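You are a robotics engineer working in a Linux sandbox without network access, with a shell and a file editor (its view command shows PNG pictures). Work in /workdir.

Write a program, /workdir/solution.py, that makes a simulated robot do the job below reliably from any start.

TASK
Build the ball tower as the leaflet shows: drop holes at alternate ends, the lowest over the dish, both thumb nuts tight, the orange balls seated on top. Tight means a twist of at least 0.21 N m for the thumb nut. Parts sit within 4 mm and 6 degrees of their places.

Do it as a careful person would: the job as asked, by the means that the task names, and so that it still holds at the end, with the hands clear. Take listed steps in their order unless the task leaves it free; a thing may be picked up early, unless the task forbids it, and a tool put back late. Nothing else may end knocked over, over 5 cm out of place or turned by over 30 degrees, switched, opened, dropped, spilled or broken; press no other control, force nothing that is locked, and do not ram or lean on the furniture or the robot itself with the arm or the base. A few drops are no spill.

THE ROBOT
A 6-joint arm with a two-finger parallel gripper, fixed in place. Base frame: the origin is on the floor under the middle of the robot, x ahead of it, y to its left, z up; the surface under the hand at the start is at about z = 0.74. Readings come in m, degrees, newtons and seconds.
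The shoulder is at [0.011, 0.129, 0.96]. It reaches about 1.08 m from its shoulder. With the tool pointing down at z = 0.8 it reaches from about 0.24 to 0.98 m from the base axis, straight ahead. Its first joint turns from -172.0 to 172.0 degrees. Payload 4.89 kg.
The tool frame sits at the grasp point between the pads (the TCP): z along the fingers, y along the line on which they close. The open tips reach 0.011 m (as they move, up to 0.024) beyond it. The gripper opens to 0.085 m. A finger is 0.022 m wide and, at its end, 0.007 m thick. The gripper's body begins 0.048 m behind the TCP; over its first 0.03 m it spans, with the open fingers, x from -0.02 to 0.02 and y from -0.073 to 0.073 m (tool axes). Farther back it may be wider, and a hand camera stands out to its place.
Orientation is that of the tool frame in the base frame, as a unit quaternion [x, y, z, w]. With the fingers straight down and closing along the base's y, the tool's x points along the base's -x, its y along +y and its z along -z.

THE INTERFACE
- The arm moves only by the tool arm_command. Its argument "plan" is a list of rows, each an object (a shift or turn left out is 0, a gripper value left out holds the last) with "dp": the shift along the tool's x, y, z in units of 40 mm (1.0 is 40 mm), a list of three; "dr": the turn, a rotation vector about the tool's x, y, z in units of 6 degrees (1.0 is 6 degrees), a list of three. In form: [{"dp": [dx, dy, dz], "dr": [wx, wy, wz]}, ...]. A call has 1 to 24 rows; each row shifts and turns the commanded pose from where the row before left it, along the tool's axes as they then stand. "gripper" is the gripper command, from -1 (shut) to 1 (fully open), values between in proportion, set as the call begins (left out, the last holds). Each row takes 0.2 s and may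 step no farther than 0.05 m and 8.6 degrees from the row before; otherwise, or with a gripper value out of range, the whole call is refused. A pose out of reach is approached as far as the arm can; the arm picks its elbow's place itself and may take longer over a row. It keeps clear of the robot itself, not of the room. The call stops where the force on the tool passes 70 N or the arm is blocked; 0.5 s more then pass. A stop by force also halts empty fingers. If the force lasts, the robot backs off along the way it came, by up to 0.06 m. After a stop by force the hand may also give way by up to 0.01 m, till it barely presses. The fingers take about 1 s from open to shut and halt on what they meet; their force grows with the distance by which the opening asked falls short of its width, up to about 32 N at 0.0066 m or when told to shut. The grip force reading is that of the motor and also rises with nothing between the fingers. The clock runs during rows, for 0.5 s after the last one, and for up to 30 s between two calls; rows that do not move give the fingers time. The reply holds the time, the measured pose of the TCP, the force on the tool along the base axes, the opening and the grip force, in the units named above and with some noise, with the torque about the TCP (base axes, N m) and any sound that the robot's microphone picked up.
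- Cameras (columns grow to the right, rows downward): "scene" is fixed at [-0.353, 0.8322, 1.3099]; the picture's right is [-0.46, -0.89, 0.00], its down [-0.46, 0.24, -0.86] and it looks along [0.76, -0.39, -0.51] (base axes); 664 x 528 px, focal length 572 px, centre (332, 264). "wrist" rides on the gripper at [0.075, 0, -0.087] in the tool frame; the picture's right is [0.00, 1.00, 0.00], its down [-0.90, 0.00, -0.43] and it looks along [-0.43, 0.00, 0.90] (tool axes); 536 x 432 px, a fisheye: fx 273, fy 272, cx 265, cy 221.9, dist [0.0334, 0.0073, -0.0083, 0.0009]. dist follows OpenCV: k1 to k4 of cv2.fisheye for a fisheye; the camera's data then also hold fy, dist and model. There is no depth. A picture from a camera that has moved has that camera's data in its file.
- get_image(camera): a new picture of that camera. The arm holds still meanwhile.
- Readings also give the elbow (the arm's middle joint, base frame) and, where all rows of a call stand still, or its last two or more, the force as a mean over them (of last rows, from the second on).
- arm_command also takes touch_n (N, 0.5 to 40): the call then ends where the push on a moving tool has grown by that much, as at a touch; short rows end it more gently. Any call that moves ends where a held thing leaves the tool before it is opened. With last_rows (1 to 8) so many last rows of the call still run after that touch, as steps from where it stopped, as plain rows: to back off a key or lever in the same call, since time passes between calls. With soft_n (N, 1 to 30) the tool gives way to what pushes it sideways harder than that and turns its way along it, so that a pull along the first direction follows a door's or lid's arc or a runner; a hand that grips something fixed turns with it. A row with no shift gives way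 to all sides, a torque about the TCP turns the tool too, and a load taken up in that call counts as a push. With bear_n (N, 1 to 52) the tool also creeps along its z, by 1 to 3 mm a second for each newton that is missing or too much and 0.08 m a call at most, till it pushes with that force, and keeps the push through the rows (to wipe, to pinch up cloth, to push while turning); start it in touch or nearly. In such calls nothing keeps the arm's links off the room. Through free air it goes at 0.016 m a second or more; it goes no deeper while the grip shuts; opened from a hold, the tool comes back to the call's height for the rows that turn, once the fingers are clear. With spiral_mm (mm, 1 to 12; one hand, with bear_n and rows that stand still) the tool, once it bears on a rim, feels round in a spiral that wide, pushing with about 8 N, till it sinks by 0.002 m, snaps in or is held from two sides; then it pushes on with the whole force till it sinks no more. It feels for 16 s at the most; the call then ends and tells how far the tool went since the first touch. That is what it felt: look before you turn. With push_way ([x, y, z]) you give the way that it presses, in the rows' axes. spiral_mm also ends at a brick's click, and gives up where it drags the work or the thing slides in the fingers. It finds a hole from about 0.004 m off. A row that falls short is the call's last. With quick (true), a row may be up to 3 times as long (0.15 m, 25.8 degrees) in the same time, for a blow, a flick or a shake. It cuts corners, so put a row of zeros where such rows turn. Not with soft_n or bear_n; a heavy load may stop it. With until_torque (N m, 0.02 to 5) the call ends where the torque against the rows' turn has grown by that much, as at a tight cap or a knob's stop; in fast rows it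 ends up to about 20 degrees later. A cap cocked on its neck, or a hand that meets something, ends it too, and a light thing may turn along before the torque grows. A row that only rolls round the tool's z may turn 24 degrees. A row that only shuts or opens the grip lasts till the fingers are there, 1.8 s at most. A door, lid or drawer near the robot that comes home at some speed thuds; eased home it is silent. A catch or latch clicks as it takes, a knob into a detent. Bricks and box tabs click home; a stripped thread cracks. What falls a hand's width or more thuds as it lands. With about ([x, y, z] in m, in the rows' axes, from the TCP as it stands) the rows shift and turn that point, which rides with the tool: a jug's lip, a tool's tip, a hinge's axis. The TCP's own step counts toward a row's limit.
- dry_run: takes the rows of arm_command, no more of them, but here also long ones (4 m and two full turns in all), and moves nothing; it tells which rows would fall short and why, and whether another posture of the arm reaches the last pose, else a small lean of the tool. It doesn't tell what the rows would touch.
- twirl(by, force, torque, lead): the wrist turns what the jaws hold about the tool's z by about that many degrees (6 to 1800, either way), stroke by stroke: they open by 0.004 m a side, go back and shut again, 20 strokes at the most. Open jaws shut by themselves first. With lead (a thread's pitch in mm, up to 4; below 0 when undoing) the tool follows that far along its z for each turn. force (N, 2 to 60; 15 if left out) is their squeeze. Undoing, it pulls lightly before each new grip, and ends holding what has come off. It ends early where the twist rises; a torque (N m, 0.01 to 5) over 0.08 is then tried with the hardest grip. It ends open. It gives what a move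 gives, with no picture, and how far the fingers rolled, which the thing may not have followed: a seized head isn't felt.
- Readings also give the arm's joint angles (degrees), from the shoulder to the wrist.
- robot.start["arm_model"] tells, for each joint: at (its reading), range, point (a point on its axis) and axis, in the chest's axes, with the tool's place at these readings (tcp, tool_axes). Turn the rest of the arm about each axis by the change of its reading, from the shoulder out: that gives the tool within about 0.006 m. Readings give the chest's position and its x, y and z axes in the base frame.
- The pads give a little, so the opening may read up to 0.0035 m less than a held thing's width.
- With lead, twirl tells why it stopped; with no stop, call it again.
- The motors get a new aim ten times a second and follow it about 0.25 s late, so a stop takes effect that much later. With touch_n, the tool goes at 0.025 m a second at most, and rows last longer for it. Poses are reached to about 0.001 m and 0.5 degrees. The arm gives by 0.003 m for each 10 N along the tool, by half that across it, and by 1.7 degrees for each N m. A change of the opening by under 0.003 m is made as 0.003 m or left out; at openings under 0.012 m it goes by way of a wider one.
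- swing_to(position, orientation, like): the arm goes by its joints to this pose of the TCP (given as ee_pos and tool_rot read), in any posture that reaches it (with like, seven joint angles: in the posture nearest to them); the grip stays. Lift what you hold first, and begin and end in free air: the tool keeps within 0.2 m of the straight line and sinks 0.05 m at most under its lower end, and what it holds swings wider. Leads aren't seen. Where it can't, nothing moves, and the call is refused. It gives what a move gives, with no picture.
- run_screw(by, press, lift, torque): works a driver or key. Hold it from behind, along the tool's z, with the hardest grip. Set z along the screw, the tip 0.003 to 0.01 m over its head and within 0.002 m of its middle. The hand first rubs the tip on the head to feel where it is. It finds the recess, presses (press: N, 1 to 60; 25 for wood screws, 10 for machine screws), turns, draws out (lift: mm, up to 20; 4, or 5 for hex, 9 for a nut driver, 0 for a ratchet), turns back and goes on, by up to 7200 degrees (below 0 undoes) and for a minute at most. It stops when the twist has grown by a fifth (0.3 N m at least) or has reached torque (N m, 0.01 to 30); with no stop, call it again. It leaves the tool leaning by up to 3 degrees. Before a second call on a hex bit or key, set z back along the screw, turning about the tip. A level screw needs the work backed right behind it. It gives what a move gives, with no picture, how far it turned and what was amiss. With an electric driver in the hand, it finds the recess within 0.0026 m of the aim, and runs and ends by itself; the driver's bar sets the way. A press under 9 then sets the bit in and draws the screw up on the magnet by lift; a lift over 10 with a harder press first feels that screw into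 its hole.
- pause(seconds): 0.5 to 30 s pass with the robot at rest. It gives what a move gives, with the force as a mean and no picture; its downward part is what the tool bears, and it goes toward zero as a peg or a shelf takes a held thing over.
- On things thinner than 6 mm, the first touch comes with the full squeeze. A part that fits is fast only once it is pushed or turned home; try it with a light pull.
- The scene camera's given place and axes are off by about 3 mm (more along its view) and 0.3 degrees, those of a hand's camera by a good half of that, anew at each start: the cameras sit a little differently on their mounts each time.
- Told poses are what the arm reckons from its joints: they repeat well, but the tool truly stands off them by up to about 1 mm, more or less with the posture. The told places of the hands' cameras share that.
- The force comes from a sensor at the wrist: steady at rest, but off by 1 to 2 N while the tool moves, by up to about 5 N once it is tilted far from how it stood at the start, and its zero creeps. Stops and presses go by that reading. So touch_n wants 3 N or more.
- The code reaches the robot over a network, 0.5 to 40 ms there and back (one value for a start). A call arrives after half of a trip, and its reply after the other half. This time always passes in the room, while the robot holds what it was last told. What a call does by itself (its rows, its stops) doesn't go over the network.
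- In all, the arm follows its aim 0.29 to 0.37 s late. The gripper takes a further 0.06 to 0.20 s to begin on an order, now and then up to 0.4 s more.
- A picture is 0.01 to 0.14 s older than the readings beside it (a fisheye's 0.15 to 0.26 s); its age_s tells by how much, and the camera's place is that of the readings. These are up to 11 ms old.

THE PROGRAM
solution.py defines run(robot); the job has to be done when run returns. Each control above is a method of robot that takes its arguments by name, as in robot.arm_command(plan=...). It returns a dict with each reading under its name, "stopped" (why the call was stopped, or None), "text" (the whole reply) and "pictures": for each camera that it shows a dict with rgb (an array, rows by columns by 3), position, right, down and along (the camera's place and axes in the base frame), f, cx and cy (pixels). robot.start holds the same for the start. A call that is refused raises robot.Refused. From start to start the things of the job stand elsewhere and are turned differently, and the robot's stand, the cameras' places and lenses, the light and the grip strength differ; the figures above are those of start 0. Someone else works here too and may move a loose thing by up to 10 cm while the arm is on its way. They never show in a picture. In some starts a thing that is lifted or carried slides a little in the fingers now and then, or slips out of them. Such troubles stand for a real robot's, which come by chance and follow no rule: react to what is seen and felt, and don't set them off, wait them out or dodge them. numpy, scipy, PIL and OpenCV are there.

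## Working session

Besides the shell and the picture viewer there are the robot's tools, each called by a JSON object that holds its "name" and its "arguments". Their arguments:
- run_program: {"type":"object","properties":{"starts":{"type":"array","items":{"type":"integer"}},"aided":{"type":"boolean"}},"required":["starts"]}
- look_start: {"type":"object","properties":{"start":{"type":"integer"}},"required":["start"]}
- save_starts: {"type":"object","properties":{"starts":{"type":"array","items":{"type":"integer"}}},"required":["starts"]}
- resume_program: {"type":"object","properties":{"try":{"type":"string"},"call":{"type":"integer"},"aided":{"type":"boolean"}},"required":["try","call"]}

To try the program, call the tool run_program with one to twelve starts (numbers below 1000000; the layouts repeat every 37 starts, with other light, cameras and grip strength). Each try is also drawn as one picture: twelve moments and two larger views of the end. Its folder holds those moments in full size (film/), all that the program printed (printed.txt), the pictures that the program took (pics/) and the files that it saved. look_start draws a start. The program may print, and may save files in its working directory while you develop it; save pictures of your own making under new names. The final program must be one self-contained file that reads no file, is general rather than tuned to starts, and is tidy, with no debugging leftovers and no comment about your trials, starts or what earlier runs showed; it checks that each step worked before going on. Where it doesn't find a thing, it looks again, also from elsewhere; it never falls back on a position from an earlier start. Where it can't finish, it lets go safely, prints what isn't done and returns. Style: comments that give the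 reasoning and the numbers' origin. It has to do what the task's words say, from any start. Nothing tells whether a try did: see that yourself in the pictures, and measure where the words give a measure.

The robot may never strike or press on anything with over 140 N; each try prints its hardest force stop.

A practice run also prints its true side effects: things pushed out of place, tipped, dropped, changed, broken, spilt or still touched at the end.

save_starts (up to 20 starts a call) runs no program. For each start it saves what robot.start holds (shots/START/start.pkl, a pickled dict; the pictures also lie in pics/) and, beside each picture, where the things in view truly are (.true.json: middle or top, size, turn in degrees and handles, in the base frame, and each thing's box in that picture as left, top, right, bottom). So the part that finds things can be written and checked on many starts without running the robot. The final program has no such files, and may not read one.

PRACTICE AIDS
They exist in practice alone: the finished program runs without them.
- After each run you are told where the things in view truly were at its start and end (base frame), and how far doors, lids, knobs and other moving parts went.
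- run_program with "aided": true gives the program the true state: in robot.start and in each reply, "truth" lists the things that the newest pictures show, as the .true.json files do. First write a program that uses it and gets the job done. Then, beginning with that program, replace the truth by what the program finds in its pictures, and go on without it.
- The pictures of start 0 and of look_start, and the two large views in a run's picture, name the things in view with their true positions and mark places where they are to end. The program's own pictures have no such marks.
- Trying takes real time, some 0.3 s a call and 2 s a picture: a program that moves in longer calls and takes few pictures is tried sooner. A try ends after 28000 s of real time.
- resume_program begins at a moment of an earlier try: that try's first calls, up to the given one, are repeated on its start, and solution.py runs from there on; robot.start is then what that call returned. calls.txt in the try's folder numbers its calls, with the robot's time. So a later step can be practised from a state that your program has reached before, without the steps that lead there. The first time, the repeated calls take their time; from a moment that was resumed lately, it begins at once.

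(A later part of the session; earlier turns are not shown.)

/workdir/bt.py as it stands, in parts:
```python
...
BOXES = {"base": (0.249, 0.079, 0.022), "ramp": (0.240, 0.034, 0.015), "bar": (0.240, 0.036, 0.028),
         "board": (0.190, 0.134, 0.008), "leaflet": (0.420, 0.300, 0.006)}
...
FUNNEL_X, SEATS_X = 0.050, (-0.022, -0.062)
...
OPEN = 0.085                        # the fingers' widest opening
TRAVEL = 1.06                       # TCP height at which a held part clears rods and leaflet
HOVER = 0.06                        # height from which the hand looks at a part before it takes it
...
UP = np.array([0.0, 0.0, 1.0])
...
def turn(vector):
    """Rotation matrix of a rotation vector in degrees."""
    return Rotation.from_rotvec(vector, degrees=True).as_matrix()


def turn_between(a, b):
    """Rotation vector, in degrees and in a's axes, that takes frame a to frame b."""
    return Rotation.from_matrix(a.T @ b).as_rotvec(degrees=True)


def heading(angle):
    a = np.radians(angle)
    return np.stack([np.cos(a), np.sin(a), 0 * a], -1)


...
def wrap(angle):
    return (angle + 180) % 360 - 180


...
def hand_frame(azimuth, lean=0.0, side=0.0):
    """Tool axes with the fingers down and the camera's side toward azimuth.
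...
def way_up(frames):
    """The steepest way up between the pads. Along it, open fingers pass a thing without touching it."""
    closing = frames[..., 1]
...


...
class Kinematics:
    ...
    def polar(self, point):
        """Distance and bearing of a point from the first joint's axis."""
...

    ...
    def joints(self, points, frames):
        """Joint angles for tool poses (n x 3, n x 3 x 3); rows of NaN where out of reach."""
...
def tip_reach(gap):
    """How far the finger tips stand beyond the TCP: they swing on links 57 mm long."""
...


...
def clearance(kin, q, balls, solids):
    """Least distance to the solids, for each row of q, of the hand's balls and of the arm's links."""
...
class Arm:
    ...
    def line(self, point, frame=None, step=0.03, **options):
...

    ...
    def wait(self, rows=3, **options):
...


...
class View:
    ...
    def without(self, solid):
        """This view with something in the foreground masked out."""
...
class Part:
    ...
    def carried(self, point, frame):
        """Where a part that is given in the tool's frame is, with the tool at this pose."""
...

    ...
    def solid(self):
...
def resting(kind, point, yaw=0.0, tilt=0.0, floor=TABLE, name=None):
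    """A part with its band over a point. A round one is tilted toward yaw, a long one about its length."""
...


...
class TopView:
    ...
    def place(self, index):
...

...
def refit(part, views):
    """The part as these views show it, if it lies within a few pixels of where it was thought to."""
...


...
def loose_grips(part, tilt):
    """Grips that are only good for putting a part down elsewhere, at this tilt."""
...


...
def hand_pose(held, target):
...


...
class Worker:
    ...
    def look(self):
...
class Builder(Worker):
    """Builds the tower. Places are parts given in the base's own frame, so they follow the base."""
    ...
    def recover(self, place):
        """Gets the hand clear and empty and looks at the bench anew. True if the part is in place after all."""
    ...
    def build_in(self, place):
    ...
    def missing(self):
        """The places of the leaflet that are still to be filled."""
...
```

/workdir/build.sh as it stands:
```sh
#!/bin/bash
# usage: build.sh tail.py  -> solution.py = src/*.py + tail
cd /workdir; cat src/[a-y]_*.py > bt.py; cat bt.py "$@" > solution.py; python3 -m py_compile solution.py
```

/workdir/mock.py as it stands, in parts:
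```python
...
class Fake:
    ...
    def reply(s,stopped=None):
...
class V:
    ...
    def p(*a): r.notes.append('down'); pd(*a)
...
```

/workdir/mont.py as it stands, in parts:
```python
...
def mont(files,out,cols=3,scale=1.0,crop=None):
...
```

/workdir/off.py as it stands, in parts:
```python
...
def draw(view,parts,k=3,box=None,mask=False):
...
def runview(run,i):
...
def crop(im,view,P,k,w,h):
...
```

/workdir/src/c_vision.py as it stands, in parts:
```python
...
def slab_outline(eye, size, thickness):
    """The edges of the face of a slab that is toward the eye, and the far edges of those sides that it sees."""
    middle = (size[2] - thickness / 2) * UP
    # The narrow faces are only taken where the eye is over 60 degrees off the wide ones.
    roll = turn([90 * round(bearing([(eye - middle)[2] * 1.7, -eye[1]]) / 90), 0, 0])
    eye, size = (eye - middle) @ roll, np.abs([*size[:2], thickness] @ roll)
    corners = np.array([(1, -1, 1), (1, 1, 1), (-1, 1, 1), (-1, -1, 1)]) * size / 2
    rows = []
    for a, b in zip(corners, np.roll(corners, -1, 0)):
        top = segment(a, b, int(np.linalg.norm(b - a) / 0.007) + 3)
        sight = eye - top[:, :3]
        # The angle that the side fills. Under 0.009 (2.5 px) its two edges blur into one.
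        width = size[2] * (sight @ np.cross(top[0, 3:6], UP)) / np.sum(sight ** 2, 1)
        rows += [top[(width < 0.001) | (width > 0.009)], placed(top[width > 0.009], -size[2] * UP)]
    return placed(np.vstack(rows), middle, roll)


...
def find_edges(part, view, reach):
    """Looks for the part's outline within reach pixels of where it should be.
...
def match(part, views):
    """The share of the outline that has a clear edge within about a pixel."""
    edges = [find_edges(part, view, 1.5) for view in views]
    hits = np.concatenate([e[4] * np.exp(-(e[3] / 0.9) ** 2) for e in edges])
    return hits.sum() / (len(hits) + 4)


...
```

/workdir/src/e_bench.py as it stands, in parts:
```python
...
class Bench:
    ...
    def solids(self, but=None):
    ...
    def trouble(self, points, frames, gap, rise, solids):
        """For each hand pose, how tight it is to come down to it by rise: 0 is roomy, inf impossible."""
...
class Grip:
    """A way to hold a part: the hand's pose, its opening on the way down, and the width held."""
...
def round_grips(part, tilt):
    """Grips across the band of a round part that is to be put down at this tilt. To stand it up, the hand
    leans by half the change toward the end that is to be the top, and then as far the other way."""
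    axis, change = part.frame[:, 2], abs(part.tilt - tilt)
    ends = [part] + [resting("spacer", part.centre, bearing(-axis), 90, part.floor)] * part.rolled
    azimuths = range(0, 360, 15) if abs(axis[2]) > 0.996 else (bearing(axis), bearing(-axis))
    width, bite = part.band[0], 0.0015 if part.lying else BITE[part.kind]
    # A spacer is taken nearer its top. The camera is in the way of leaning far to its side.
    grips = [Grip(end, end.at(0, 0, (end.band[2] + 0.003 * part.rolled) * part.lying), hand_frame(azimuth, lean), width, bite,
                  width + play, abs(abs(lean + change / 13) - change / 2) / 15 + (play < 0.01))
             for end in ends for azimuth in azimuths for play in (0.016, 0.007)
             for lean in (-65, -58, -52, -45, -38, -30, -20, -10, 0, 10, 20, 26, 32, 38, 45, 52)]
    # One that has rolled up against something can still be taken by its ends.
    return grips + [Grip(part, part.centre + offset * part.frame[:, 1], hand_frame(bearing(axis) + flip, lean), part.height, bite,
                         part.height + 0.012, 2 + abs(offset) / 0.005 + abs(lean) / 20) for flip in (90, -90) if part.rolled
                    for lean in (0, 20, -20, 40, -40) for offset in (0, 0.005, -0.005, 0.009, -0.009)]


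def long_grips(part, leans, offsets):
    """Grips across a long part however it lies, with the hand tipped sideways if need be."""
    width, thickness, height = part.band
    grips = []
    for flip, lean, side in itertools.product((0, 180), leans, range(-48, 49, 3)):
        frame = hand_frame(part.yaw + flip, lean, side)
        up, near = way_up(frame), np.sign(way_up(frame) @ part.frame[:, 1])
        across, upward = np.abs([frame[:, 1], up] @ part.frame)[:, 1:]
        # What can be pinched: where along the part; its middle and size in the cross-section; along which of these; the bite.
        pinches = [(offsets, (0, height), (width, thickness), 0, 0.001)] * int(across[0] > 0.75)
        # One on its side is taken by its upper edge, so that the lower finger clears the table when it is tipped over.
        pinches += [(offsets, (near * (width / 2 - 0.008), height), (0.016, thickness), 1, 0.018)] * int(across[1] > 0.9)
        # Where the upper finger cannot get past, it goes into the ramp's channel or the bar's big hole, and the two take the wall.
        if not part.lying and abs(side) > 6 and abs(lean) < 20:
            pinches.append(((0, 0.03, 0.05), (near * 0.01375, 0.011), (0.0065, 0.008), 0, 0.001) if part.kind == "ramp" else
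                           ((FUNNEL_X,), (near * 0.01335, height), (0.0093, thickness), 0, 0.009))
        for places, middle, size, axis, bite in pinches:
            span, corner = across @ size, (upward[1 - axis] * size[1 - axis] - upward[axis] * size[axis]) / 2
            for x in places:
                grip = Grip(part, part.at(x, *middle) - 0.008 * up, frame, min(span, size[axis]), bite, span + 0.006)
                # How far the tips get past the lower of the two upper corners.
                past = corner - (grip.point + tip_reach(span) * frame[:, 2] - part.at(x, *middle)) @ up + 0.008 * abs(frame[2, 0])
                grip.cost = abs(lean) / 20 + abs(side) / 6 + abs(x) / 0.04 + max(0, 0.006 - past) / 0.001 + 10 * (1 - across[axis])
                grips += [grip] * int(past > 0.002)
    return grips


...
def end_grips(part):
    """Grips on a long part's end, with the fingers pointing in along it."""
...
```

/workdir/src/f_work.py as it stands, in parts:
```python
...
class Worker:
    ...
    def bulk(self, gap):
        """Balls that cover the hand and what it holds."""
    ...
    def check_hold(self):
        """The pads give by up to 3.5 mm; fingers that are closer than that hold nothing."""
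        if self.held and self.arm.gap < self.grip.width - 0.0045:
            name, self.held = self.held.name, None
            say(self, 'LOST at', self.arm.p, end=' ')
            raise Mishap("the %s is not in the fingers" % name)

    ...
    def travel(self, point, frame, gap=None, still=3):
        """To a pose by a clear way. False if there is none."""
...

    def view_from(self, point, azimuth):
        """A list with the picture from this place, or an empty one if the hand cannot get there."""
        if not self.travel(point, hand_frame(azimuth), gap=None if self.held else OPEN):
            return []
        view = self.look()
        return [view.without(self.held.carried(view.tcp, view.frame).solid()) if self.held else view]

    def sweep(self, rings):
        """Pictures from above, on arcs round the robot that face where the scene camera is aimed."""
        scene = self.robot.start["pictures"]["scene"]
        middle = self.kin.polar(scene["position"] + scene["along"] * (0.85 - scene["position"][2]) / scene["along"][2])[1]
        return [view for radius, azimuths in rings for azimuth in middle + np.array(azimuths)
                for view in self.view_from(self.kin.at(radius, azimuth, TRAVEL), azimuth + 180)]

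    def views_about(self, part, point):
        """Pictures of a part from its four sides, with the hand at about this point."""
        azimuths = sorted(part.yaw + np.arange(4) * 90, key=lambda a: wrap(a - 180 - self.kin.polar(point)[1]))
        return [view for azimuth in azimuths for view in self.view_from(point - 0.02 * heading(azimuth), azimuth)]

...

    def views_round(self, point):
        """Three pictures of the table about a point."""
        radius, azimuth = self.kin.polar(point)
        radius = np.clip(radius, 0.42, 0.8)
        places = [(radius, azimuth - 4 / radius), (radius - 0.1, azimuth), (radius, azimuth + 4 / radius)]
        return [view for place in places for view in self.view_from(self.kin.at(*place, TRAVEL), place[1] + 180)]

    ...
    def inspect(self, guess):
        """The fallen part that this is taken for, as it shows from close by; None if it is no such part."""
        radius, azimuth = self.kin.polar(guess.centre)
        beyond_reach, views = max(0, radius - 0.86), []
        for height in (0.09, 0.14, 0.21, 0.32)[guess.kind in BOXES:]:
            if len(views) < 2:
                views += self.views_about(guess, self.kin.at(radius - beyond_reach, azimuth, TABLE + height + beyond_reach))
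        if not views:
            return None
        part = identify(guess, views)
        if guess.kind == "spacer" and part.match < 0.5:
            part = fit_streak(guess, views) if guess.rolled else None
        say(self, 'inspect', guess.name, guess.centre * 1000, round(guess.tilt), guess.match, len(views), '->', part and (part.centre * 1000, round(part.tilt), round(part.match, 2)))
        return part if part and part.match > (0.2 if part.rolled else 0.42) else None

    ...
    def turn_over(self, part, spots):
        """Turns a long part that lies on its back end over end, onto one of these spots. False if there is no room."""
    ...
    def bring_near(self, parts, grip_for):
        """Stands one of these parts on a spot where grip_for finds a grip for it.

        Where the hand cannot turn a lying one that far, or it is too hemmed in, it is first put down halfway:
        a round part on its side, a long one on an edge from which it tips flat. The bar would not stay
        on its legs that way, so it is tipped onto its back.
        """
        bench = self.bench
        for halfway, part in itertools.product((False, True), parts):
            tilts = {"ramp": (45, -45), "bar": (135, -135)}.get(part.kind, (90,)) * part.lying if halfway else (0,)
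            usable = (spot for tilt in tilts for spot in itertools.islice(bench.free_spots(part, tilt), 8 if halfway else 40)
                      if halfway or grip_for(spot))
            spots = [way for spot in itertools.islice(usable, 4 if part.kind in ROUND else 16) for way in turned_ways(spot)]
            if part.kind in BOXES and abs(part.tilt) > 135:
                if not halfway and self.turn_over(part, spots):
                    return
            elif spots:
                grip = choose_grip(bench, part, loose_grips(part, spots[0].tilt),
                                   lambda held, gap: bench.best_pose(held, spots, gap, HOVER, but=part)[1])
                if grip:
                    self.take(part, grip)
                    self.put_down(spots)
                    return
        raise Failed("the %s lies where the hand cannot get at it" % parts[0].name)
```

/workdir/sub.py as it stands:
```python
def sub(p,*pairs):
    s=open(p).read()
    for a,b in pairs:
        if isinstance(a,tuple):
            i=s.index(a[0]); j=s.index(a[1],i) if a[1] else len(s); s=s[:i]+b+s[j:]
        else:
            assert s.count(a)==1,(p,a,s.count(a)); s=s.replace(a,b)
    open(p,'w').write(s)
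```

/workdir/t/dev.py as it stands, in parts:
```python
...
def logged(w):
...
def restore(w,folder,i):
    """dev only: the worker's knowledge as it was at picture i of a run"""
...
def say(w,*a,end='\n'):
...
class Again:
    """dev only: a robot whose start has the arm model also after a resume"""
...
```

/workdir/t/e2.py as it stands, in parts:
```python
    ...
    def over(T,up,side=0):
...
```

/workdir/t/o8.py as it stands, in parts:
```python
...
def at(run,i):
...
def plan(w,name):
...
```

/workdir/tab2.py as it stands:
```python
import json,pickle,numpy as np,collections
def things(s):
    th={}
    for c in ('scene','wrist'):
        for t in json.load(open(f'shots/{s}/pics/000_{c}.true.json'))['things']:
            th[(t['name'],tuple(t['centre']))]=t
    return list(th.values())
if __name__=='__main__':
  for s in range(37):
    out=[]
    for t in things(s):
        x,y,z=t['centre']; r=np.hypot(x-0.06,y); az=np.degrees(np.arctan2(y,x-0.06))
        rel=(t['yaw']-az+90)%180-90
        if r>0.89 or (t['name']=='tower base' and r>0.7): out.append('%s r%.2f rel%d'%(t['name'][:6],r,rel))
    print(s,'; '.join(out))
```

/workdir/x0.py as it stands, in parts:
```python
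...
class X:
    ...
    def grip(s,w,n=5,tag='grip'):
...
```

```bash
cd /workdir && ./log.sh 043_start41 15 24 420; echo; ./log.sh 043_start8 24 30 420; echo; ./log.sh 043_start60 20 26 420; echo; ./log.sh 043_start71 14 19 420; echo; ./log.sh 043_start0 14 29 420
```

```text
15 take bar 0 [0 27] 0.8 [-1.3 -0.3] gap 3.1 36.3 LOST at [1.0 0.5 0.8] Trying again, since the bar is not in the fingers.
16 MISHAP | t696 c339 v73
17 missing bar 1 [(array([990.58, 481.17, 758.]), -90, 0.4, 15), (array([883.65, 853.76, 754.]), 180, 0.36, 16)] | t728 c357 v80
18  SEATED bar 0.19/1.0 0.22/0.5 0.20/0.9 0.23/0.8 | t728 c357 v80
19 missing bar 1 [(array([974.73, 494.48, 755.56]), -66, 0.57, 25), (array([218.78, 981.87, 758.]), -90, 0.37, 0)] | t764 c383 v93
20 inspect bar [218.8 981.9 758] -90 0.37 2 -> (array([218.96, 985.85, 758.]), -90, 0.28) | t785 c389 v95
21 missing bar 1 [(array([991.03, 481.44, 758.]), -90, 0.36, 13), (array([211.84, 975.71, 754.]), 66, 0.39, 3)] | t852 c444 v122
22 inspect bar [211.8 975.7 754] 66 0.39 2 -> (array([212.67, 976.86, 758.]), -90, 0.33) | t875 c450 v124
23 FAILED no bar is to be seen | t875 c450 v124

24 take bar 0 [13 30] 0.84 [0.7 0.4] gap 3.2 23.1 LOST at [1.0 0.5 0.8] Trying again, since the bar is not in the fingers.
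25 MISHAP | t871 c422 v96
26 missing bar 1 [(array([1053.74, 516.4 , 754.]), 180, 0.73, 25)] | t898 c438 v102
27  SEATED bar 0.22/0.2 0.19/1.1 0.18/1.2 | t898 c438 v102
28 missing bar 1 [(array([1053.7 , 515.32, 754.]), 180, 0.79, 25), (array([338.2 , 949.51, 754.]), 66, 0.44, 0)] | t935 c464 v115
29 inspect bar [338.2 949.5 754] 66 0.44 3 -> (array([342.89, 957.07, 754.]), 0, 0.26) | t958 c472 v118

20 take bar 0 [0 36] 0.91 [-0.1 1.2] gap 24.0 0.0 LOST at [1.0 0.5 0.8] Trying again, since the bar is not in the fingers.
21 MISHAP | t819 c385 v87
22 missing bar 1 [(array([935.47, 510.57, 760.33]), -57, 0.63, 37)] | t853 c403 v94
23 inspect bar [935.5 510.6 760.3] -57 0.63 2 -> (array([936.78, 512.14, 754.]), 66, 0.77) | t872 c409 v96
24 take bar 66 [-13 -33] 0.68 [-0.5 1.0] gap 8.0 44.5 held 0.75 [0.3 -1.6 1.6] [8.6 0 -2.4] low 400 0 put -1.65 | t904 c421 v98
25 Traceback (most recent call last):

14 take blue 0 [-13 33] 0.86 [0.8 -0.8] gap 6.4 36.2 LOST at [1.0 0.5 0.8] Trying again, since the blue is not in the fingers.
15 MISHAP | t652 c320 v69
16 missing ramp 1 [(array([1033.99, 466.51, 757.]), -90, 0.68, 79)] | t685 c338 v76
17  SEATED blue 0.12/0.7 0.16/1.7 0.15/1.1 0.09/0.9 | t685 c338 v76
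18 missing ramp 1 [(array([1033.96, 466.61, 757.]), -90, 0.68, 79)] | t721 c364 v89

14 take spacer 0 [6 0] 0.51 [-0.2 -0.8] gap 17.6 28.0 held 0.48 [0 0.3 -0.4] [0.1 -1.9 0] low 392 178 held 0.57 [0 0 0.1] [-0.1 0 0] sight 0.64 [0.4 0.2] 0.52 settle 0 [-0.3 -0.1] 0.0  down 27.27 [0.1 0.2 0]  down -1.93 [0.7 2.1 0.7]  SEATED spacer 0.39/0.8 | t671 c333 v72
15 take blue 0 [0 0] 0.81 [0.4 0.8] gap 23.6 0.1 LOST at [0.7 0.2 0.8] Trying again, since the blue is not in the fingers.
16 MISHAP | t688 c340 v73
17 missing ramp 1 [(array([685.11, 182.63, 747.5]), 180, 0.83, 172)] | t720 c358 v80
18 inspect blue [685.1 182.6 747.5] 180 0.83 4 -> (array([685.26, 183.37, 747.5]), 0, 0.77) | t744 c367 v84
19 take blue 0 [0 0] 0.79 [0.1 0.3] gap 34.0 27.9 held 0.73 [0.6 0.3 0.2] [0 0.2 0.2] [heard: thud] LOST at [0.7 0.2 1.0] Trying again, since the blue is not in the fingers.
20 MISHAP | t763 c376 v86
21 missing ramp 1 [(array([695.75, 177.98, 747.5]), 180, 0.86, 182)] | t793 c392 v93
22 inspect blue [695.8 178.0 747.5] 180 0.86 4 -> (array([695.91, 178.77, 747.5]), 0, 0.8) | t817 c401 v97
23 take blue 0 [0 0] 0.79 [0.1 0.3] gap 34.0 27.9 held 0.74 [0.5 0.3 0.3] [0 0.5 0] held 0.72 [-0.1 -0.1 -0.4] [0 -0.1 0.1] held 0.72 [0.1 0.1 0.5] [0 0.1 0] sight 0.65 [0 0.3] 0.64 settle 2 [0 -0.2] -0.03  down 44.64 [0 0.1 0.1]  down 1.34 [-2.0 2.5 1.0]  SEATED blue 0.72/0.4 | t867 c424 v102
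24 take bar 0 [-6 0] 0.81 [0 1.2] gap 36.0 27.3 held 0.59 [-0.3 0.3 -0.6] [-0.1 0.2 0] LOST at [0.8 0.5 0.9] Trying again, since the bar is not in the fingers.
25 MISHAP | t885 c433 v104
26 missing bar 1 [(array([841.93, 558.5 , 754.]), 180, 0.7, 84)] | t919 c451 v111
27 inspect bar [841.9 558.5 754] 180 0.7 4 -> (array([842.17, 559.08, 754.]), 180, 0.78) | t941 c460 v115
28 FAILED the bar lies where the hand cannot get at it | t941 c460 v115
```

```bash
cd /workdir && ls runs/043_start41 | grep -v view | head; ls runs/043_start41/film | head -20; sed -n 335,343p runs/043_start41/calls.txt | cut -c1-250; echo; sed -n 316,323p runs/043_start71/calls.txt | cut -c1-250; cat t/o2.py t/o8.py
```

```text
calls.txt
film
film.png
map.pkl
pics
printed.txt
solution.py
00_0s.png
01_43s.png
02_74s.png
03_116s.png
04_164s.png
05_207s.png
06_293s.png
07_362s.png
08_506s.png
09_696s.png
10_775s.png
11_882s.png
335 688.4 s arm_command
336 688.4 s get_image
337 691.4 s arm_command
338 693.5 s arm_command
339 695.9 s arm_command
340 697.5 s arm_command
341 698.7 s arm_command
342 700.7 s arm_command
343 703.6 s arm_command

316 644.0 s get_image
317 647.3 s arm_command
318 649.3 s arm_command
319 651.3 s arm_command
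320 652.4 s arm_command
321 654.0 s arm_command
322 655.5 s arm_command
323 657.6 s arm_command
import sys; sys.path.insert(0,'/workdir')
from off import *
def heldshots(run,idx,k=3,w=380,h=380,outline=True):
    ims=[]
    for i in idx:
        v=runview(run,i); P=v.tcp+.02*v.frame[:,2]
        im=crop(draw(v,[v.held] if v.held and outline else [],k),v,P,k,w,h); cv2.putText(im,str(i),(5,20),0,.7,(255,0,255),2); ims.append(im)
    return ims
if __name__=='__main__':
    ims=heldshots(sys.argv[1],eval(sys.argv[2]),outline=len(sys.argv)<4); mont(ims,'v/a.png',5)
import sys; sys.path.insert(0,'/workdir')
from off import *
import bt,mock
exec(open('t/dev.py').read())
def at(run,i):
    s=int(run.split('start')[1]); st=pickle.load(open(f'shots/{s%37}/start.pkl','rb')); r=mock.Fake(st); w=Builder(r); r.w=w; w.now=''
    restore(w,'runs/'+run,i); v=runview(run,i); r.p,r.F,r.gap=v.tcp,v.frame,v.gap; r.q=None; w.arm.note(r.reply()); return w
def plan(w,name):
    b=w.bench; m=np.uint8(np.clip(b.room_map/.05,0,1)*155+100*(b.room_map>0)); im=cv2.cvtColor(m,cv2.COLOR_GRAY2BGR)
    G=b.map.place(np.moveaxis(np.mgrid[:m.shape[0],:m.shape[1]],0,-1))
    for sol in b.solids(): im[sol.distance(G*[1,1,0]+sol.centre[2]*UP*(sol.top<.9)+.76*UP*(sol.top>=.9))<0]=(0,160,0)
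    for p in b.table_spots: cv2.circle(im,tuple(b.map.index(p)[::-1].tolist()),1,(255,0,0),-1)
    cv2.circle(im,tuple(b.map.index(w.arm.p)[::-1].tolist()),6,(0,0,255),2); return cv2.resize(im[::-1,::-1],(620,620))
if __name__=='__main__':
    mont([plan(at(*a),'') for a in (('038_start0',78),('038_start3',78),('038_start3',104))],'v/a.png',3)
```

```bash
cd /workdir && python3 - <<'E'
from off import *
ims=[]
for run,i in (('043_start41',73),('043_start8',96),('043_start71',69),('043_start60',87),('043_start60',98),('043_start64',105)):
    v=runview(run,i); im=cv2.resize(v.data['rgb'][:,:,::-1],None,fx=1.1,fy=1.1); cv2.putText(im,run[4:]+' %d'%i,(5,20),0,.7,(255,0,255),2); ims.append(im)
    g=v.st['grip']; print(run,i,v.tcp,v.gap)
mont(ims,'v/a.png',3)
E
```

```text
043_start41 73 [0.94 0.44 0.83] 0.0179
043_start8 96 [0.95 0.44 0.83] 0.018
043_start71 69 [0.96 0.44 0.82] 0.0156
043_start60 87 [0.96 0.44 0.82] 0.04
043_start60 98 [0.93 0.5  0.85] 0.008
043_start64 105 [0.88 0.52 0.83] 0.0432
```

View /workdir/v/a.png

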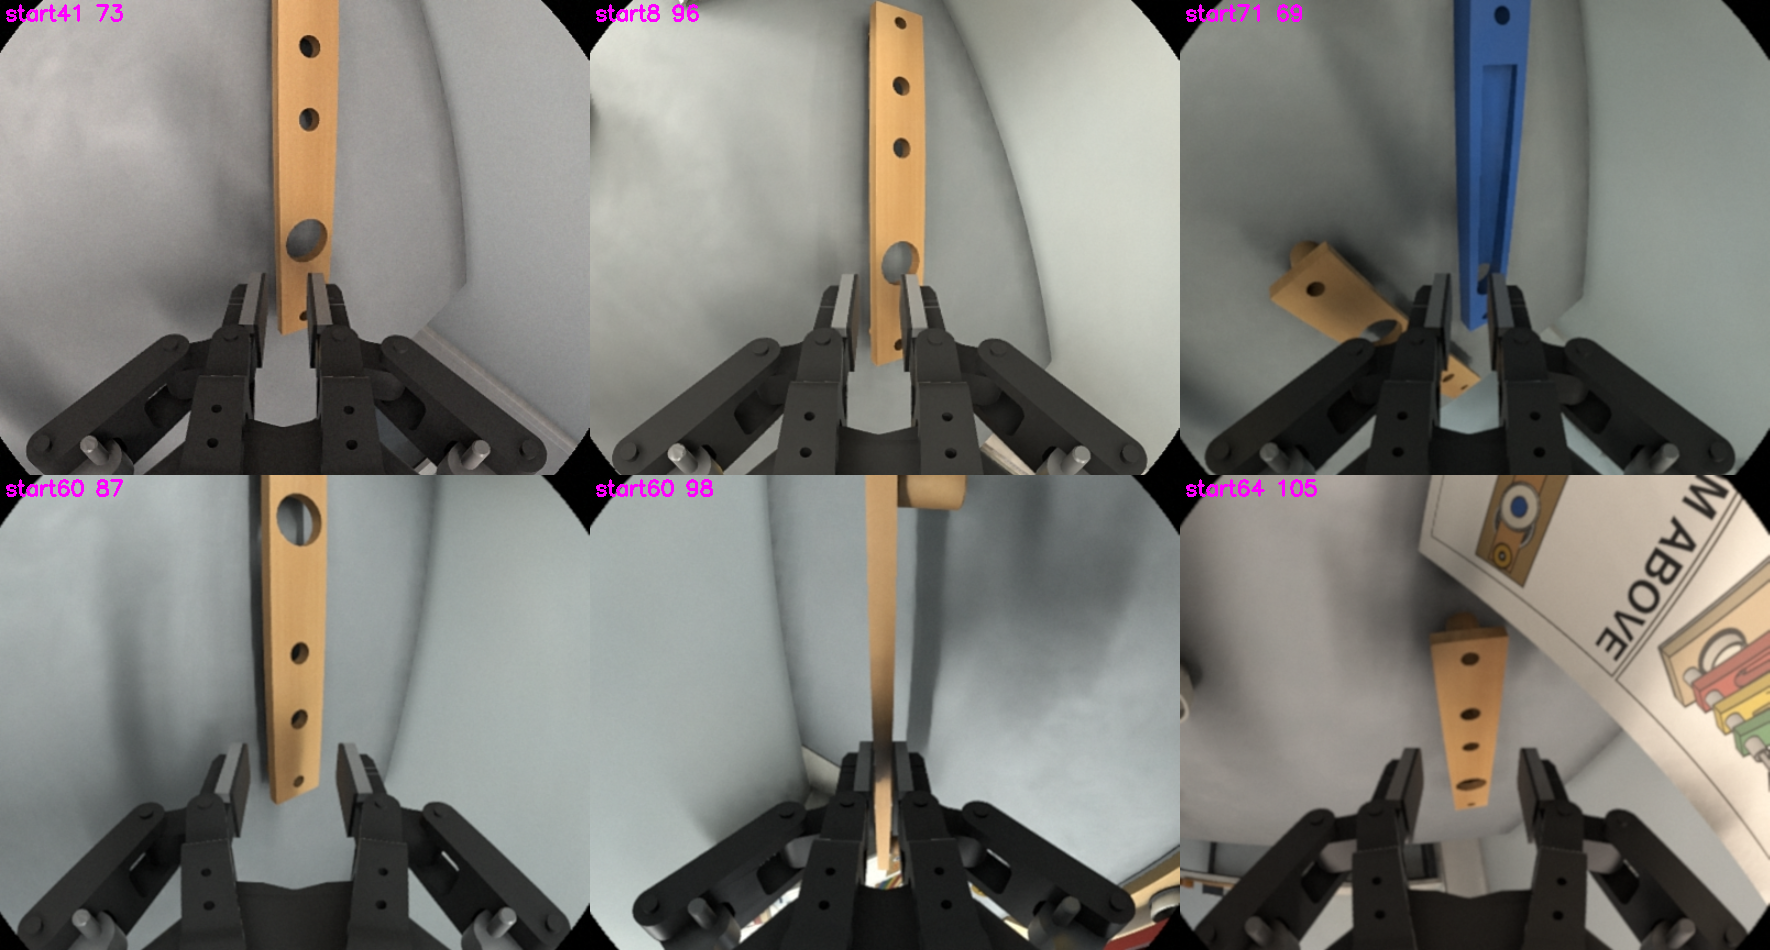

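```bash
cd /workdir && python3 - <<'E'
from sub import sub
sub('src/c_vision.py',
("""        rows = []
        for view in views:
            edges = find_edges(trials[0]""","""        rows = [np.zeros((0, len(trials)))]
        for view in views:
            edges = find_edges(trials[0]"""),
("""    hits = np.concatenate([e[4] * np.exp(-(e[3] / 0.9) ** 2) for e in edges])""",
 """    hits = np.concatenate([[]] + [e[4] * np.exp(-(e[3] / 0.9) ** 2) for e in edges])"""))
E
cat > t/e11.py <<'E'

def run(robot):
    s=int(os.getcwd().split('start')[1].split('_')[0]); v,name={41:(73,'bar'),71:(69,'blue'),60:(87,'bar'),8:(96,'bar')}[s]
    w=restore(logged(Builder(Again(robot))),'/workdir/runs/043_start%d'%s,v); arm=w.arm; b=w.bench
    part=[p for p in b.things if p.name==name][0]
    G=loose_grips(part,0); grip=min(G,key=lambda g:np.linalg.norm(g.point+HOVER*way_up(g.frame)-arm.p)+np.linalg.norm(turn_between(g.frame,arm.frame))/300)
    seen=refit(part,[w.look()]); point,frame=hand_pose(grip.held,seen); say(w,'grip',grip.width,grip.opening,grip.spot*1000,(grip.point-part.origin)@part.frame*1000,seen.match)
    ok=arm.line(point,frame,step=.005,touch_n=7,still=3); say(w,ok,(arm.p-point)*1000,arm.force,arm.gap*1000); w.look()
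    arm.wait(5,gap=max(0,grip.width-.01)); say(w,'shut',(arm.p-point)*1000,arm.force,arm.gap*1000,arm.reply['grasp_force']); w.look()
    for h in (.01,.025,.06):
        arm.line(point+h*UP,step=.008,still=3); say(w,h,arm.force,arm.gap*1000,arm.reply['grasp_force']); w.look()
E
./build.sh t/dev.py t/e11.py; sed -n 380,388p runs/043_start60/calls.txt
```

```text
380 808.9 s arm_command
381 811.9 s arm_command
382 812.0 s get_image
383 815.1 s arm_command
384 816.9 s arm_command
385 819.4 s arm_command
386 821.1 s arm_command
387 822.3 s arm_command
388 824.4 s arm_command
```

{"name": "resume_program", "arguments": {"try": "043_start71", "call": 316, "aided": true}}

```text
start 71: the program ran to its end; ended at 656 s after 11 calls; force stops 0; side effects: none; picture: runs/044_start71/film.png
truly, at the start (base frame, m): tower base middle [0.59, 0.429, 0.851], turned -41.0 degrees; catch dish middle [0.445, 0.835, 0.748], turned -170.0 degrees; metal spacer middle [0.458, 0.521, 0.752], turned -172.0 degrees; metal spacer middle [0.412, 0.369, 0.752], turned 118.0 degrees; red tower ramp middle [0.798, 0.231, 0.747], turned -49.0 degrees; metal spacer middle [0.391, 0.433, 0.752], turned 166.0 degrees; metal spacer middle [0.605, 0.298, 0.752], turned 52.0 degrees; yellow tower ramp middle [0.848, 0.392, 0.747], turned -43.0 degrees; metal spacer middle [0.237, 0.739, 0.752], turned 142.0 degrees; metal spacer middle [0.484, 0.374, 0.752], turned 152.0 degrees; green tower ramp middle [0.659, 0.131, 0.747], turned -47.0 degrees; metal spacer middle [0.387, 0.602, 0.76], turned 155.0 degrees; metal spacer middle [0.352, 0.784, 0.752], turned 46.0 degrees; blue tower ramp middle [1.014, 0.458, 0.747], turned -63.0 degrees; top bar middle [0.995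, 0.339, 0.754], turned 138.0 degrees; orange ball middle [0.261, 0.62, 0.749], turned -30.0 degrees
truly, at the end (base frame, m): tower base middle [0.59, 0.428, 0.851], turned -41.0 degrees; catch dish middle [0.642, 0.384, 0.769], turned -37.0 degrees; metal spacer middle [0.508, 0.499, 0.851], turned 97.0 degrees; metal spacer middle [0.509, 0.499, 0.773], turned 144.0 degrees; red tower ramp middle [0.59, 0.429, 0.792], turned -41.0 degrees; metal spacer middle [0.671, 0.358, 0.812], turned 33.0 degrees; yellow tower ramp middle [0.59, 0.428, 0.831], turned 139.0 degrees; metal spacer middle [0.508, 0.499, 0.89], turned 106.0 degrees; metal spacer middle [0.508, 0.499, 0.812], turned 136.0 degrees; green tower ramp middle [0.589, 0.428, 0.87], turned -41.0 degrees; metal spacer middle [0.671, 0.357, 0.851], turned 137.0 degrees; metal spacer middle [0.671, 0.358, 0.89], turned -26.0 degrees; blue tower ramp middle [1.031, 0.465, 0.757], turned -62.0 degrees; top bar middle [0.995, 0.339, 0.754], turned 138.0 degrees; orange ball middle [0.261, 0.62, 0.749], turned -30.0 degrees; orange ball middle [0.328, 0.467, 0.749], turned -78.0 degrees
grip 0.01 0.02 [-0.   -9.39  4.29] [ -4.91 -26.67  30.89] 0.89 | t644 c1 v0
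True [-0.1   0.47  0.21] [1.08 0.63 0.66] 15.6 | t648 c2 v0
shut [0.   0.77 1.71] [0.86 0.55 2.58] 6.4 36.6 | t650 c4 v1
0.01 [ 1.28  0.77 -0.63] 6.4 36.3 | t652 c6 v2
0.03 [ 1.16  0.86 -0.85] 6.4 36.3 | t654 c8 v3
0.06 [1.25 0.89 0.06] 0.0 29.8 | t656 c10 v4
```

{"name": "resume_program", "arguments": {"try": "043_start41", "call": 336, "aided": true}}

```text
start 41: the program ran to its end; ended at 700 s after 11 calls; force stops 0; side effects: tower bar is still touched; picture: runs/045_start41/film.png
truly, at the start (base frame, m): tower base middle [0.577, 0.508, 0.851], turned -45.0 degrees; catch dish middle [0.428, 0.89, 0.748], turned -134.0 degrees; metal spacer middle [0.467, 0.487, 0.752], turned 156.0 degrees; metal spacer middle [0.253, 0.803, 0.752], turned -121.0 degrees; red tower ramp middle [0.805, 0.282, 0.747], turned -51.0 degrees; metal spacer middle [0.75, 0.594, 0.752], turned 33.0 degrees; metal spacer middle [0.272, 0.6, 0.752], turned 81.0 degrees; yellow tower ramp middle [0.867, 0.417, 0.747], turned -45.0 degrees; metal spacer middle [0.518, 0.663, 0.752], turned 2.0 degrees; metal spacer middle [0.399, 0.648, 0.76], turned -135.0 degrees; green tower ramp middle [0.605, 0.232, 0.747], turned 120.0 degrees; metal spacer middle [0.602, 0.76, 0.752], turned -88.0 degrees; metal spacer middle [0.199, 0.824, 0.752], turned 55.0 degrees; blue tower ramp middle [0.834, 0.345, 0.747], turned 134.0 degrees; top bar middle [0.964, 0.501, 0.754], turned -72.0 degrees; orange ball middle [0.381, 0.854, 0.749], turned -83.0 degrees
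truly, at the end (base frame, m): tower base middle [0.577, 0.508, 0.851], turned -45.0 degrees; catch dish middle [0.625, 0.461, 0.769], turned 151.0 degrees; metal spacer middle [0.501, 0.585, 0.773], turned 173.0 degrees; metal spacer middle [0.501, 0.585, 0.851], turned -136.0 degrees; red tower ramp middle [0.578, 0.509, 0.792], turned -46.0 degrees; metal spacer middle [0.501, 0.586, 0.89], turned -42.0 degrees; yellow tower ramp middle [0.578, 0.508, 0.831], turned 135.0 degrees; metal spacer middle [0.502, 0.586, 0.812], turned -135.0 degrees; green tower ramp middle [0.578, 0.508, 0.87], turned -45.0 degrees; metal spacer middle [0.652, 0.431, 0.89], turned -97.0 degrees; metal spacer middle [0.653, 0.431, 0.851], turned -1.0 degrees; blue tower ramp middle [0.578, 0.508, 0.909], turned 135.0 degrees; top bar middle [0.97, 0.503, 0.822], turned -73.0 degrees; orange ball middle [0.381, 0.854, 0.749], turned -83.0 degrees; orange ball middle [0.355, 0.68, 0.755], turned 135.0 degrees; ball hopper middle [0.622, 0.631, 0.754], turned 79.0 degrees
grip 0.01 0.02 [50.   -9.72 16.87] [ 50.   -20.23  37.51] 0.8 | t688 c1 v0
True [ 0.23 -1.12 -0.61] [0.36 1.43 1.17] 17.9 | t692 c2 v0
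shut [ 0.23 -1.12 -0.71] [0.25 1.42 1.12] 3.1 37.2 | t695 c4 v1
0.01 [ 0.47  0.84 -0.18] 3.1 36.4 | t696 c6 v2
0.03 [0.53 1.67 0.05] 3.1 36.6 | t698 c8 v3
0.06 [0.16 0.44 0.31] 3.1 36.9 | t700 c10 v4
```

```bash
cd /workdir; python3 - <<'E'
from off import *
ims=[]
for run in ('044_start71','045_start41'):
  for i in range(1,6):
    v=runview(run,i); P=v.tcp+.02*v.frame[:,2]
    im=crop(draw(v,[],2),v,P-0.01*v.frame[:,0]*-1,2,380,520); cv2.putText(im,run[4:]+' %d'%i,(5,20),0,.7,(255,0,255),2); ims.append(im)
mont(ims,'v/a.png',5)
E
```

```text
(no output)
```

View /workdir/v/a.png

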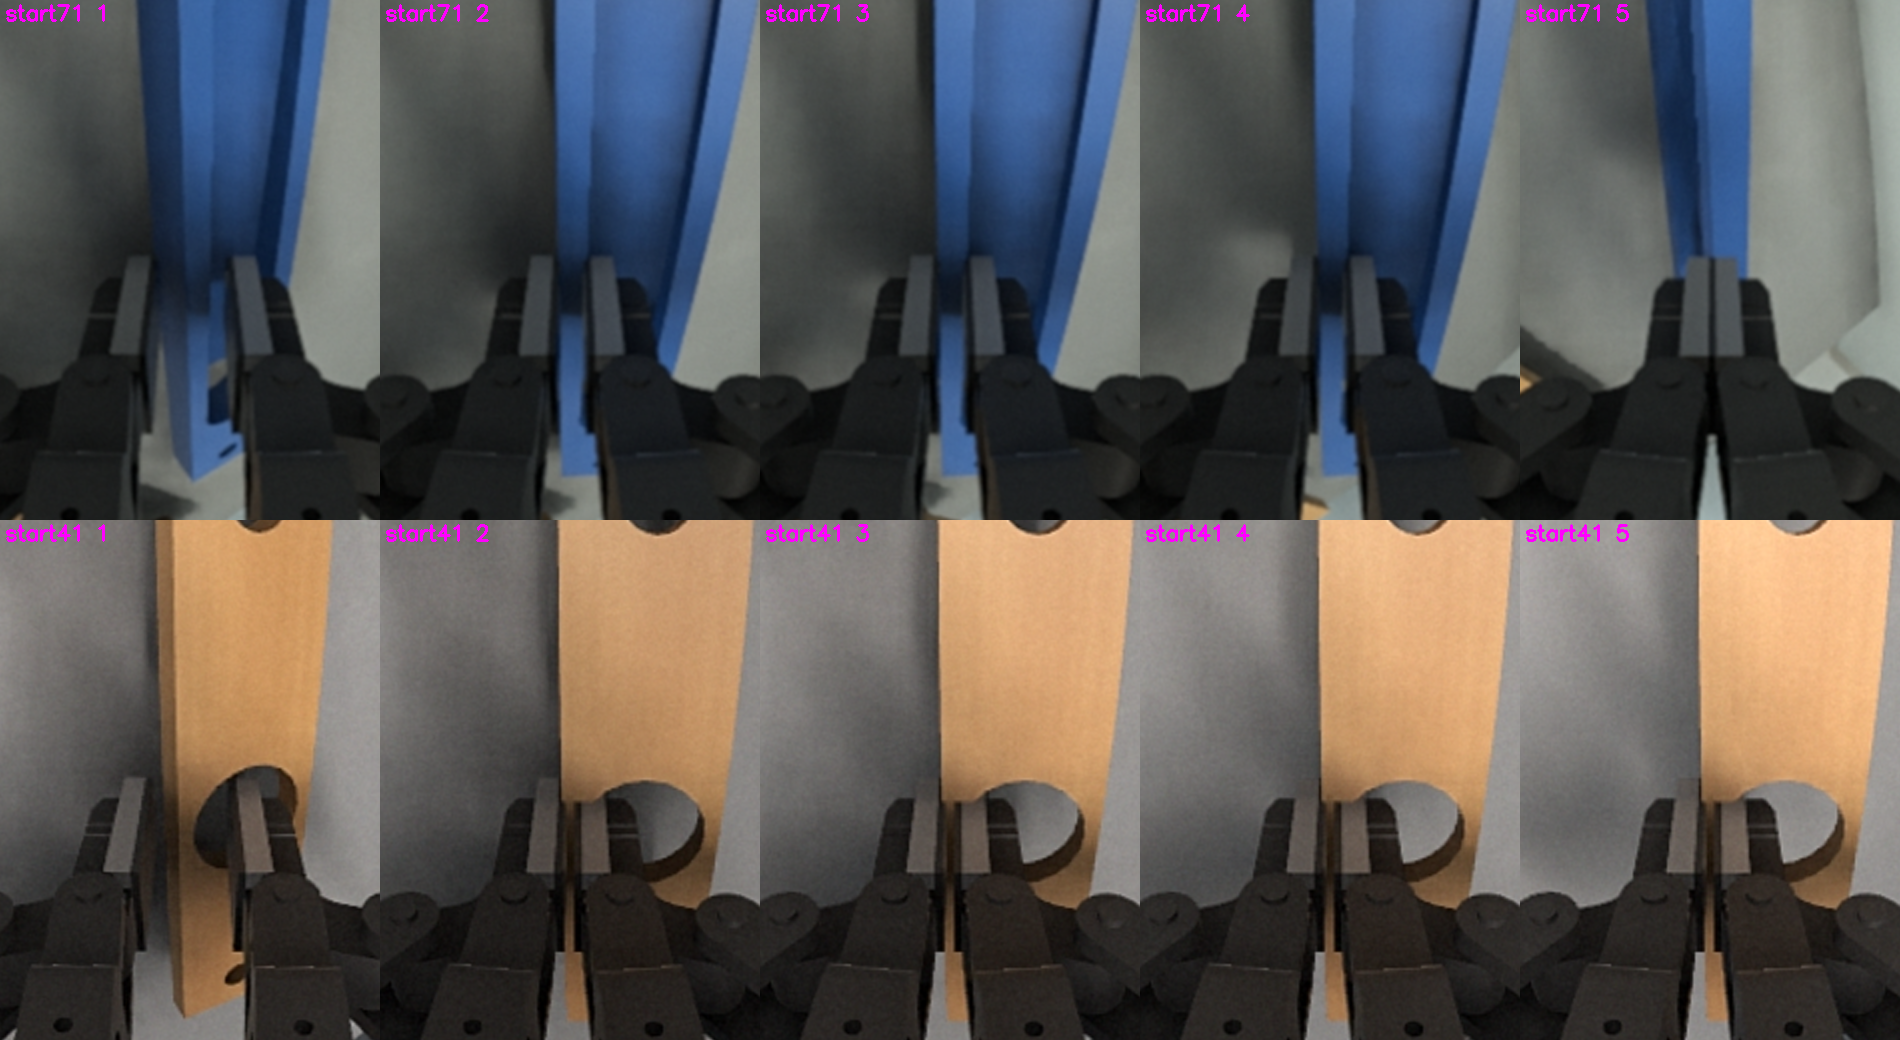

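```bash
cd /workdir && python3 - <<'E'
from sub import sub
sub('src/f_work.py',
("""        if self.held and self.arm.gap < self.grip.width - 0.0045:""",
 """        if self.held and self.arm.gap < max(self.grip.width - 0.0045, self.grip.width / 2):"""),
(("    def view_from(self, point, azimuth):","    def sweep("),
'''    def view_from(self, point, frame):
        """A list with the picture from this pose, or an empty one if the hand cannot get there."""
        q = self.kin.joints(point, frame)
        roomy = np.min(clearance(self.kin, q, self.bulk(OPEN), self.bench.solids())) > 0.012
        if not (roomy and self.travel(point, frame, gap=None if self.held else OPEN)):
            return []
        view = self.look()
        return [view.without(self.held.carried(view.tcp, view.frame).solid()) if self.held else view]

    def view_over(self, radius, azimuth):
        return self.view_from(self.kin.at(radius, azimuth, TRAVEL), hand_frame(azimuth + 180))

'''),
("""                for view in self.view_from(self.kin.at(radius, azimuth, TRAVEL), azimuth + 180)]""",
 """                for view in self.view_over(radius, azimuth)]"""),
(("    def views_about(self, part, point):","    def views_round("),
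'''    def views_about(self, part, distances, tips=(0,)):
        """Pictures of a part from its four sides, each from the first of these distances that will do.
        To get near a part that is far off, the hand is tipped to point outward."""
        outward, views = self.kin.polar(part.centre)[1], []
        for azimuth in sorted(part.yaw + np.arange(4) * 90, key=lambda azimuth: wrap(azimuth - 180 - outward)):
            frames = [turn(-tip * heading(outward + 90)) @ hand_frame(azimuth) for tip in tips]
            tries = (self.view_from(part.centre - frame @ [0.02, 0, distance], frame) for distance in distances for frame in frames)
            views += next(filter(None, tries), [])
        return views

    def views_of_base(self):
        return self.views_about(self.bench.base, (0.274, 0.3))

'''),
("""        return [view for place in places for view in self.view_from(self.kin.at(*place, TRAVEL), place[1] + 180)]""",
 """        return [view for place in places for view in self.view_over(*place)]"""),
(("        radius, azimuth = self.kin.polar(guess.centre)\n        beyond_reach","        if not views:\n            return None"),
"""        views = self.views_about(guess, (0.08, 0.13, 0.2, 0.3)[guess.kind in BOXES:], (0, 15, 30, 45))
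"""),
(("""        for halfway, part in itertools.product((False, True), parts):""","""            usable = ("""),
"""        for halfway, part in itertools.product((False, True), parts):
            on_back = part.kind in BOXES and abs(part.tilt) > 135
            tilts = (180,) if on_back else {"ramp": (45, -45), "bar": (135, -135)}.get(part.kind, (90,)) * part.lying
            tilts = tilts if halfway else (0,)
"""),
("""            if part.kind in BOXES and abs(part.tilt) > 135:
                if not halfway and self.turn_over(part, spots):""","""            if on_back and not halfway:
                if self.turn_over(part, spots):"""),
)
sub('src/e_bench.py',
(("        # What can be pinched:","    return grips\n"),
'''        # What can be pinched: where along the part; its middle and size in the cross-section; along which
        # of these; the bite; and the fingers' play. The bar topples if its plate is taken far askew.
        pinches = [(offsets, (0, height), (width, thickness), 0, 0.001, 0.006)] * int(across[0] > 0.75 + 0.18 * (part.kind == "bar"))
        # One on its side is taken by its upper edge, so that the lower finger clears the table when it is tipped over.
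        pinches += [(offsets, (near * (width / 2 - 0.008), height), (0.016, thickness), 1, 0.018, 0.006)] * int(across[1] > 0.9)
        # Where the upper finger cannot get past, it goes into the ramp's channel or the bar's big hole, and the two take the wall.
        if not part.lying and abs(side) > 6 and abs(lean) < 20:
            pinches.append(((0, 0.03, 0.05), (near * 0.01375, 0.011), (0.0065, 0.008), 0, 0.001, 0.006) if part.kind == "ramp" else
                           ((FUNNEL_X,), (near * 0.016, height), (0.004, thickness), 0, 0.009, 0.015))
        for places, middle, size, axis, bite, play in pinches:
            span, corner = across @ size, (upward[1 - axis] * size[1 - axis] - upward[axis] * size[axis]) / 2
            for x in places:
                grip = Grip(part, part.at(x, *middle) - 0.008 * up, frame, min(span, size[axis]), bite, span + play)
                # How far the tips get past the lower of the two upper corners.
                past = corner - (grip.point + tip_reach(span) * frame[:, 2] - part.at(x, *middle)) @ up + 0.008 * abs(frame[2, 0])
                grip.cost = abs(lean) / 20 + abs(side) / 6 + abs(x) / 0.04 + max(0, 0.006 - past) / 0.001 + 10 * (1 - across[axis])
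                grips += [grip] * int(past > 0.002)
'''))
E
./build.sh t/dev.py t/e9.py; cat > /tmp/d1.py <<'E'
import sys; sys.path.insert(0,'/workdir'); sys.path.insert(0,'/workdir/t')
from o8 import *
w=at('043_start0',115); b=w.bench
part=resting('bar',np.array([.84217,.55908,0]),179,180); b.things.append(part)
G=end_grips(part); print(len(G))
for g in G:
    c=b.trouble(g.point[None],g.frame[None],g.opening,HOVER,b.solids(but=part))[0]
    if abs(g.frame[2,1])<.01 or np.isfinite(c): print(g.spot*1000,np.degrees(np.arcsin(g.frame[2,:2])).round(),g.point,c,w.kin.joints(g.point,g.frame)[0])
cv2.imwrite('v/a.png',plan(w,''))
E
python3 /tmp/d1.py | head -50
```

```text
42
[-90.   0.  32.] [58.  0.] [0.94 0.56 0.76] inf [nan nan nan nan nan nan]
[-90.   0.  32.] [52.  0.] [0.94 0.56 0.76] inf [nan nan nan nan nan nan]
[-90.   0.  32.] [45.  0.] [0.94 0.56 0.76] inf [nan nan nan nan nan nan]
[-90.   0.  32.] [38.  0.] [0.94 0.56 0.77] inf [nan nan nan nan nan nan]
[90. -0. 32.] [-38.   0.] [0.75 0.56 0.77] inf [ 36.43  63.12  66.25 161.19 111.98  31.1 ]
[90. -0. 32.] [-45.   0.] [0.75 0.56 0.76] inf [ 37.53  64.86  67.95 170.84 116.13  29.38]
[90. -0. 32.] [-52.   0.] [0.74 0.56 0.76] inf [ 38.55  67.43  68.34 180.39 120.12  26.95]
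[90. -0. 32.] [58.  0.] [0.74 0.56 0.76] inf [  39.36   70.25   67.56  188.46  123.31 -155.76]
[90. -0. 32.] [52.  0.] [0.74 0.56 0.76] inf [  38.55   67.43   68.34  180.39  120.12 -153.05]
[90. -0. 32.] [45.  0.] [0.75 0.56 0.76] inf [  37.53   64.86   67.95  170.84  116.13 -150.62]
[90. -0. 32.] [38.  0.] [0.75 0.56 0.77] inf [  36.43   63.12   66.25  161.19  111.98 -148.9 ]
[-90.   0.  32.] [-38.   0.] [0.94 0.56 0.77] inf [nan nan nan nan nan nan]
[-90.   0.  32.] [-45.   0.] [0.94 0.56 0.76] inf [nan nan nan nan nan nan]
[-90.   0.  32.] [-52.   0.] [0.94 0.56 0.76] inf [nan nan nan nan nan nan]
```

```bash
cd /workdir && cat > t/e12.py <<'E'

def run(robot):
    """dev: resume from /workdir/resume.txt: start -> (folder, view, recover first?, parts to add)"""
    s=int(os.getcwd().split('start')[1].split('_')[0]); folder,v,rec,more=eval(open('/workdir/resume.txt').read())[s]
    w=restore(logged(Builder(Again(robot))),'/workdir/runs/%s_start%d'%(folder,s),v); b=w.bench; t0=time.process_time(); res='DONE'
    try:
        if rec:
            w.held=None
            b.things=[p for p in b.things if not (isinstance(rec,str) and p.name==rec)]
            w.recover(w.missing()[0])
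        for place in w.missing()[:more]: w.build_in(place)
    except Failed as e:
        res='FAILED %s'%e; say(w,res); w.look()
    print(' '*3000); print(res,'cpu %.0f'%(time.process_time()-t0))
E
echo "{0:('043',104,'bar',1),71:('043',69,'blue',1),41:('043',72,0,1),60:('043',87,'bar',1),8:('043',96,'bar',1)}" > resume.txt
./build.sh t/dev.py t/e12.py; python3 mock.py 41 8 60 64 71 16 0 | cut -c1-250; grep -n "v72" runs/043_start41/printed.txt | cut -c1-100;  ./log.sh 043_start41 14 15 900 | grep -o '| t.*'
```

```text
41 L4 ok 1095s cpu12 low 19 mean 250 rest 119 max 202 bar(0,24W) down nut(-45,0) down
8 L8 ok 1104s cpu15 low 22 mean 215 rest 132 max 260 spacL(45,0) down bar(13,27W) down nut(-26,0) down
60 L23 FAILED the bar lies where the hand cannot get at it 542s cpu9 low 12 mean 188 rest 130 max 241 yell(0,9W) down spac(24,0)
64 L27 FAILED the bar lies where the hand cannot get at it 547s cpu12 low 9 mean 332 rest 148 max 243 yell(-15,9) down
71 L34 ok 1111s cpu14 low 15 mean 221 rest 142 max 247 blue(-13,33W) down bar(40,0) down
16 L16 ok 1189s cpu17 low 20 mean 218 rest 104 max 172 base [-33.54 -28.48  -0.     0.     0.     0.  ] 0.02312759754704398 0.8564813093940951 base 0.0 [0. 0. 0.] spacL(-38,0) down blue(0,30W) down bar(0,18) down
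0 L0 ok 1060s cpu13 low 15 mean 195 rest 121 max 190 spacL(45,0) down
58: SEATED blue 0.79/0.4  | t678 c332 v72
| t678 c332 v72
```

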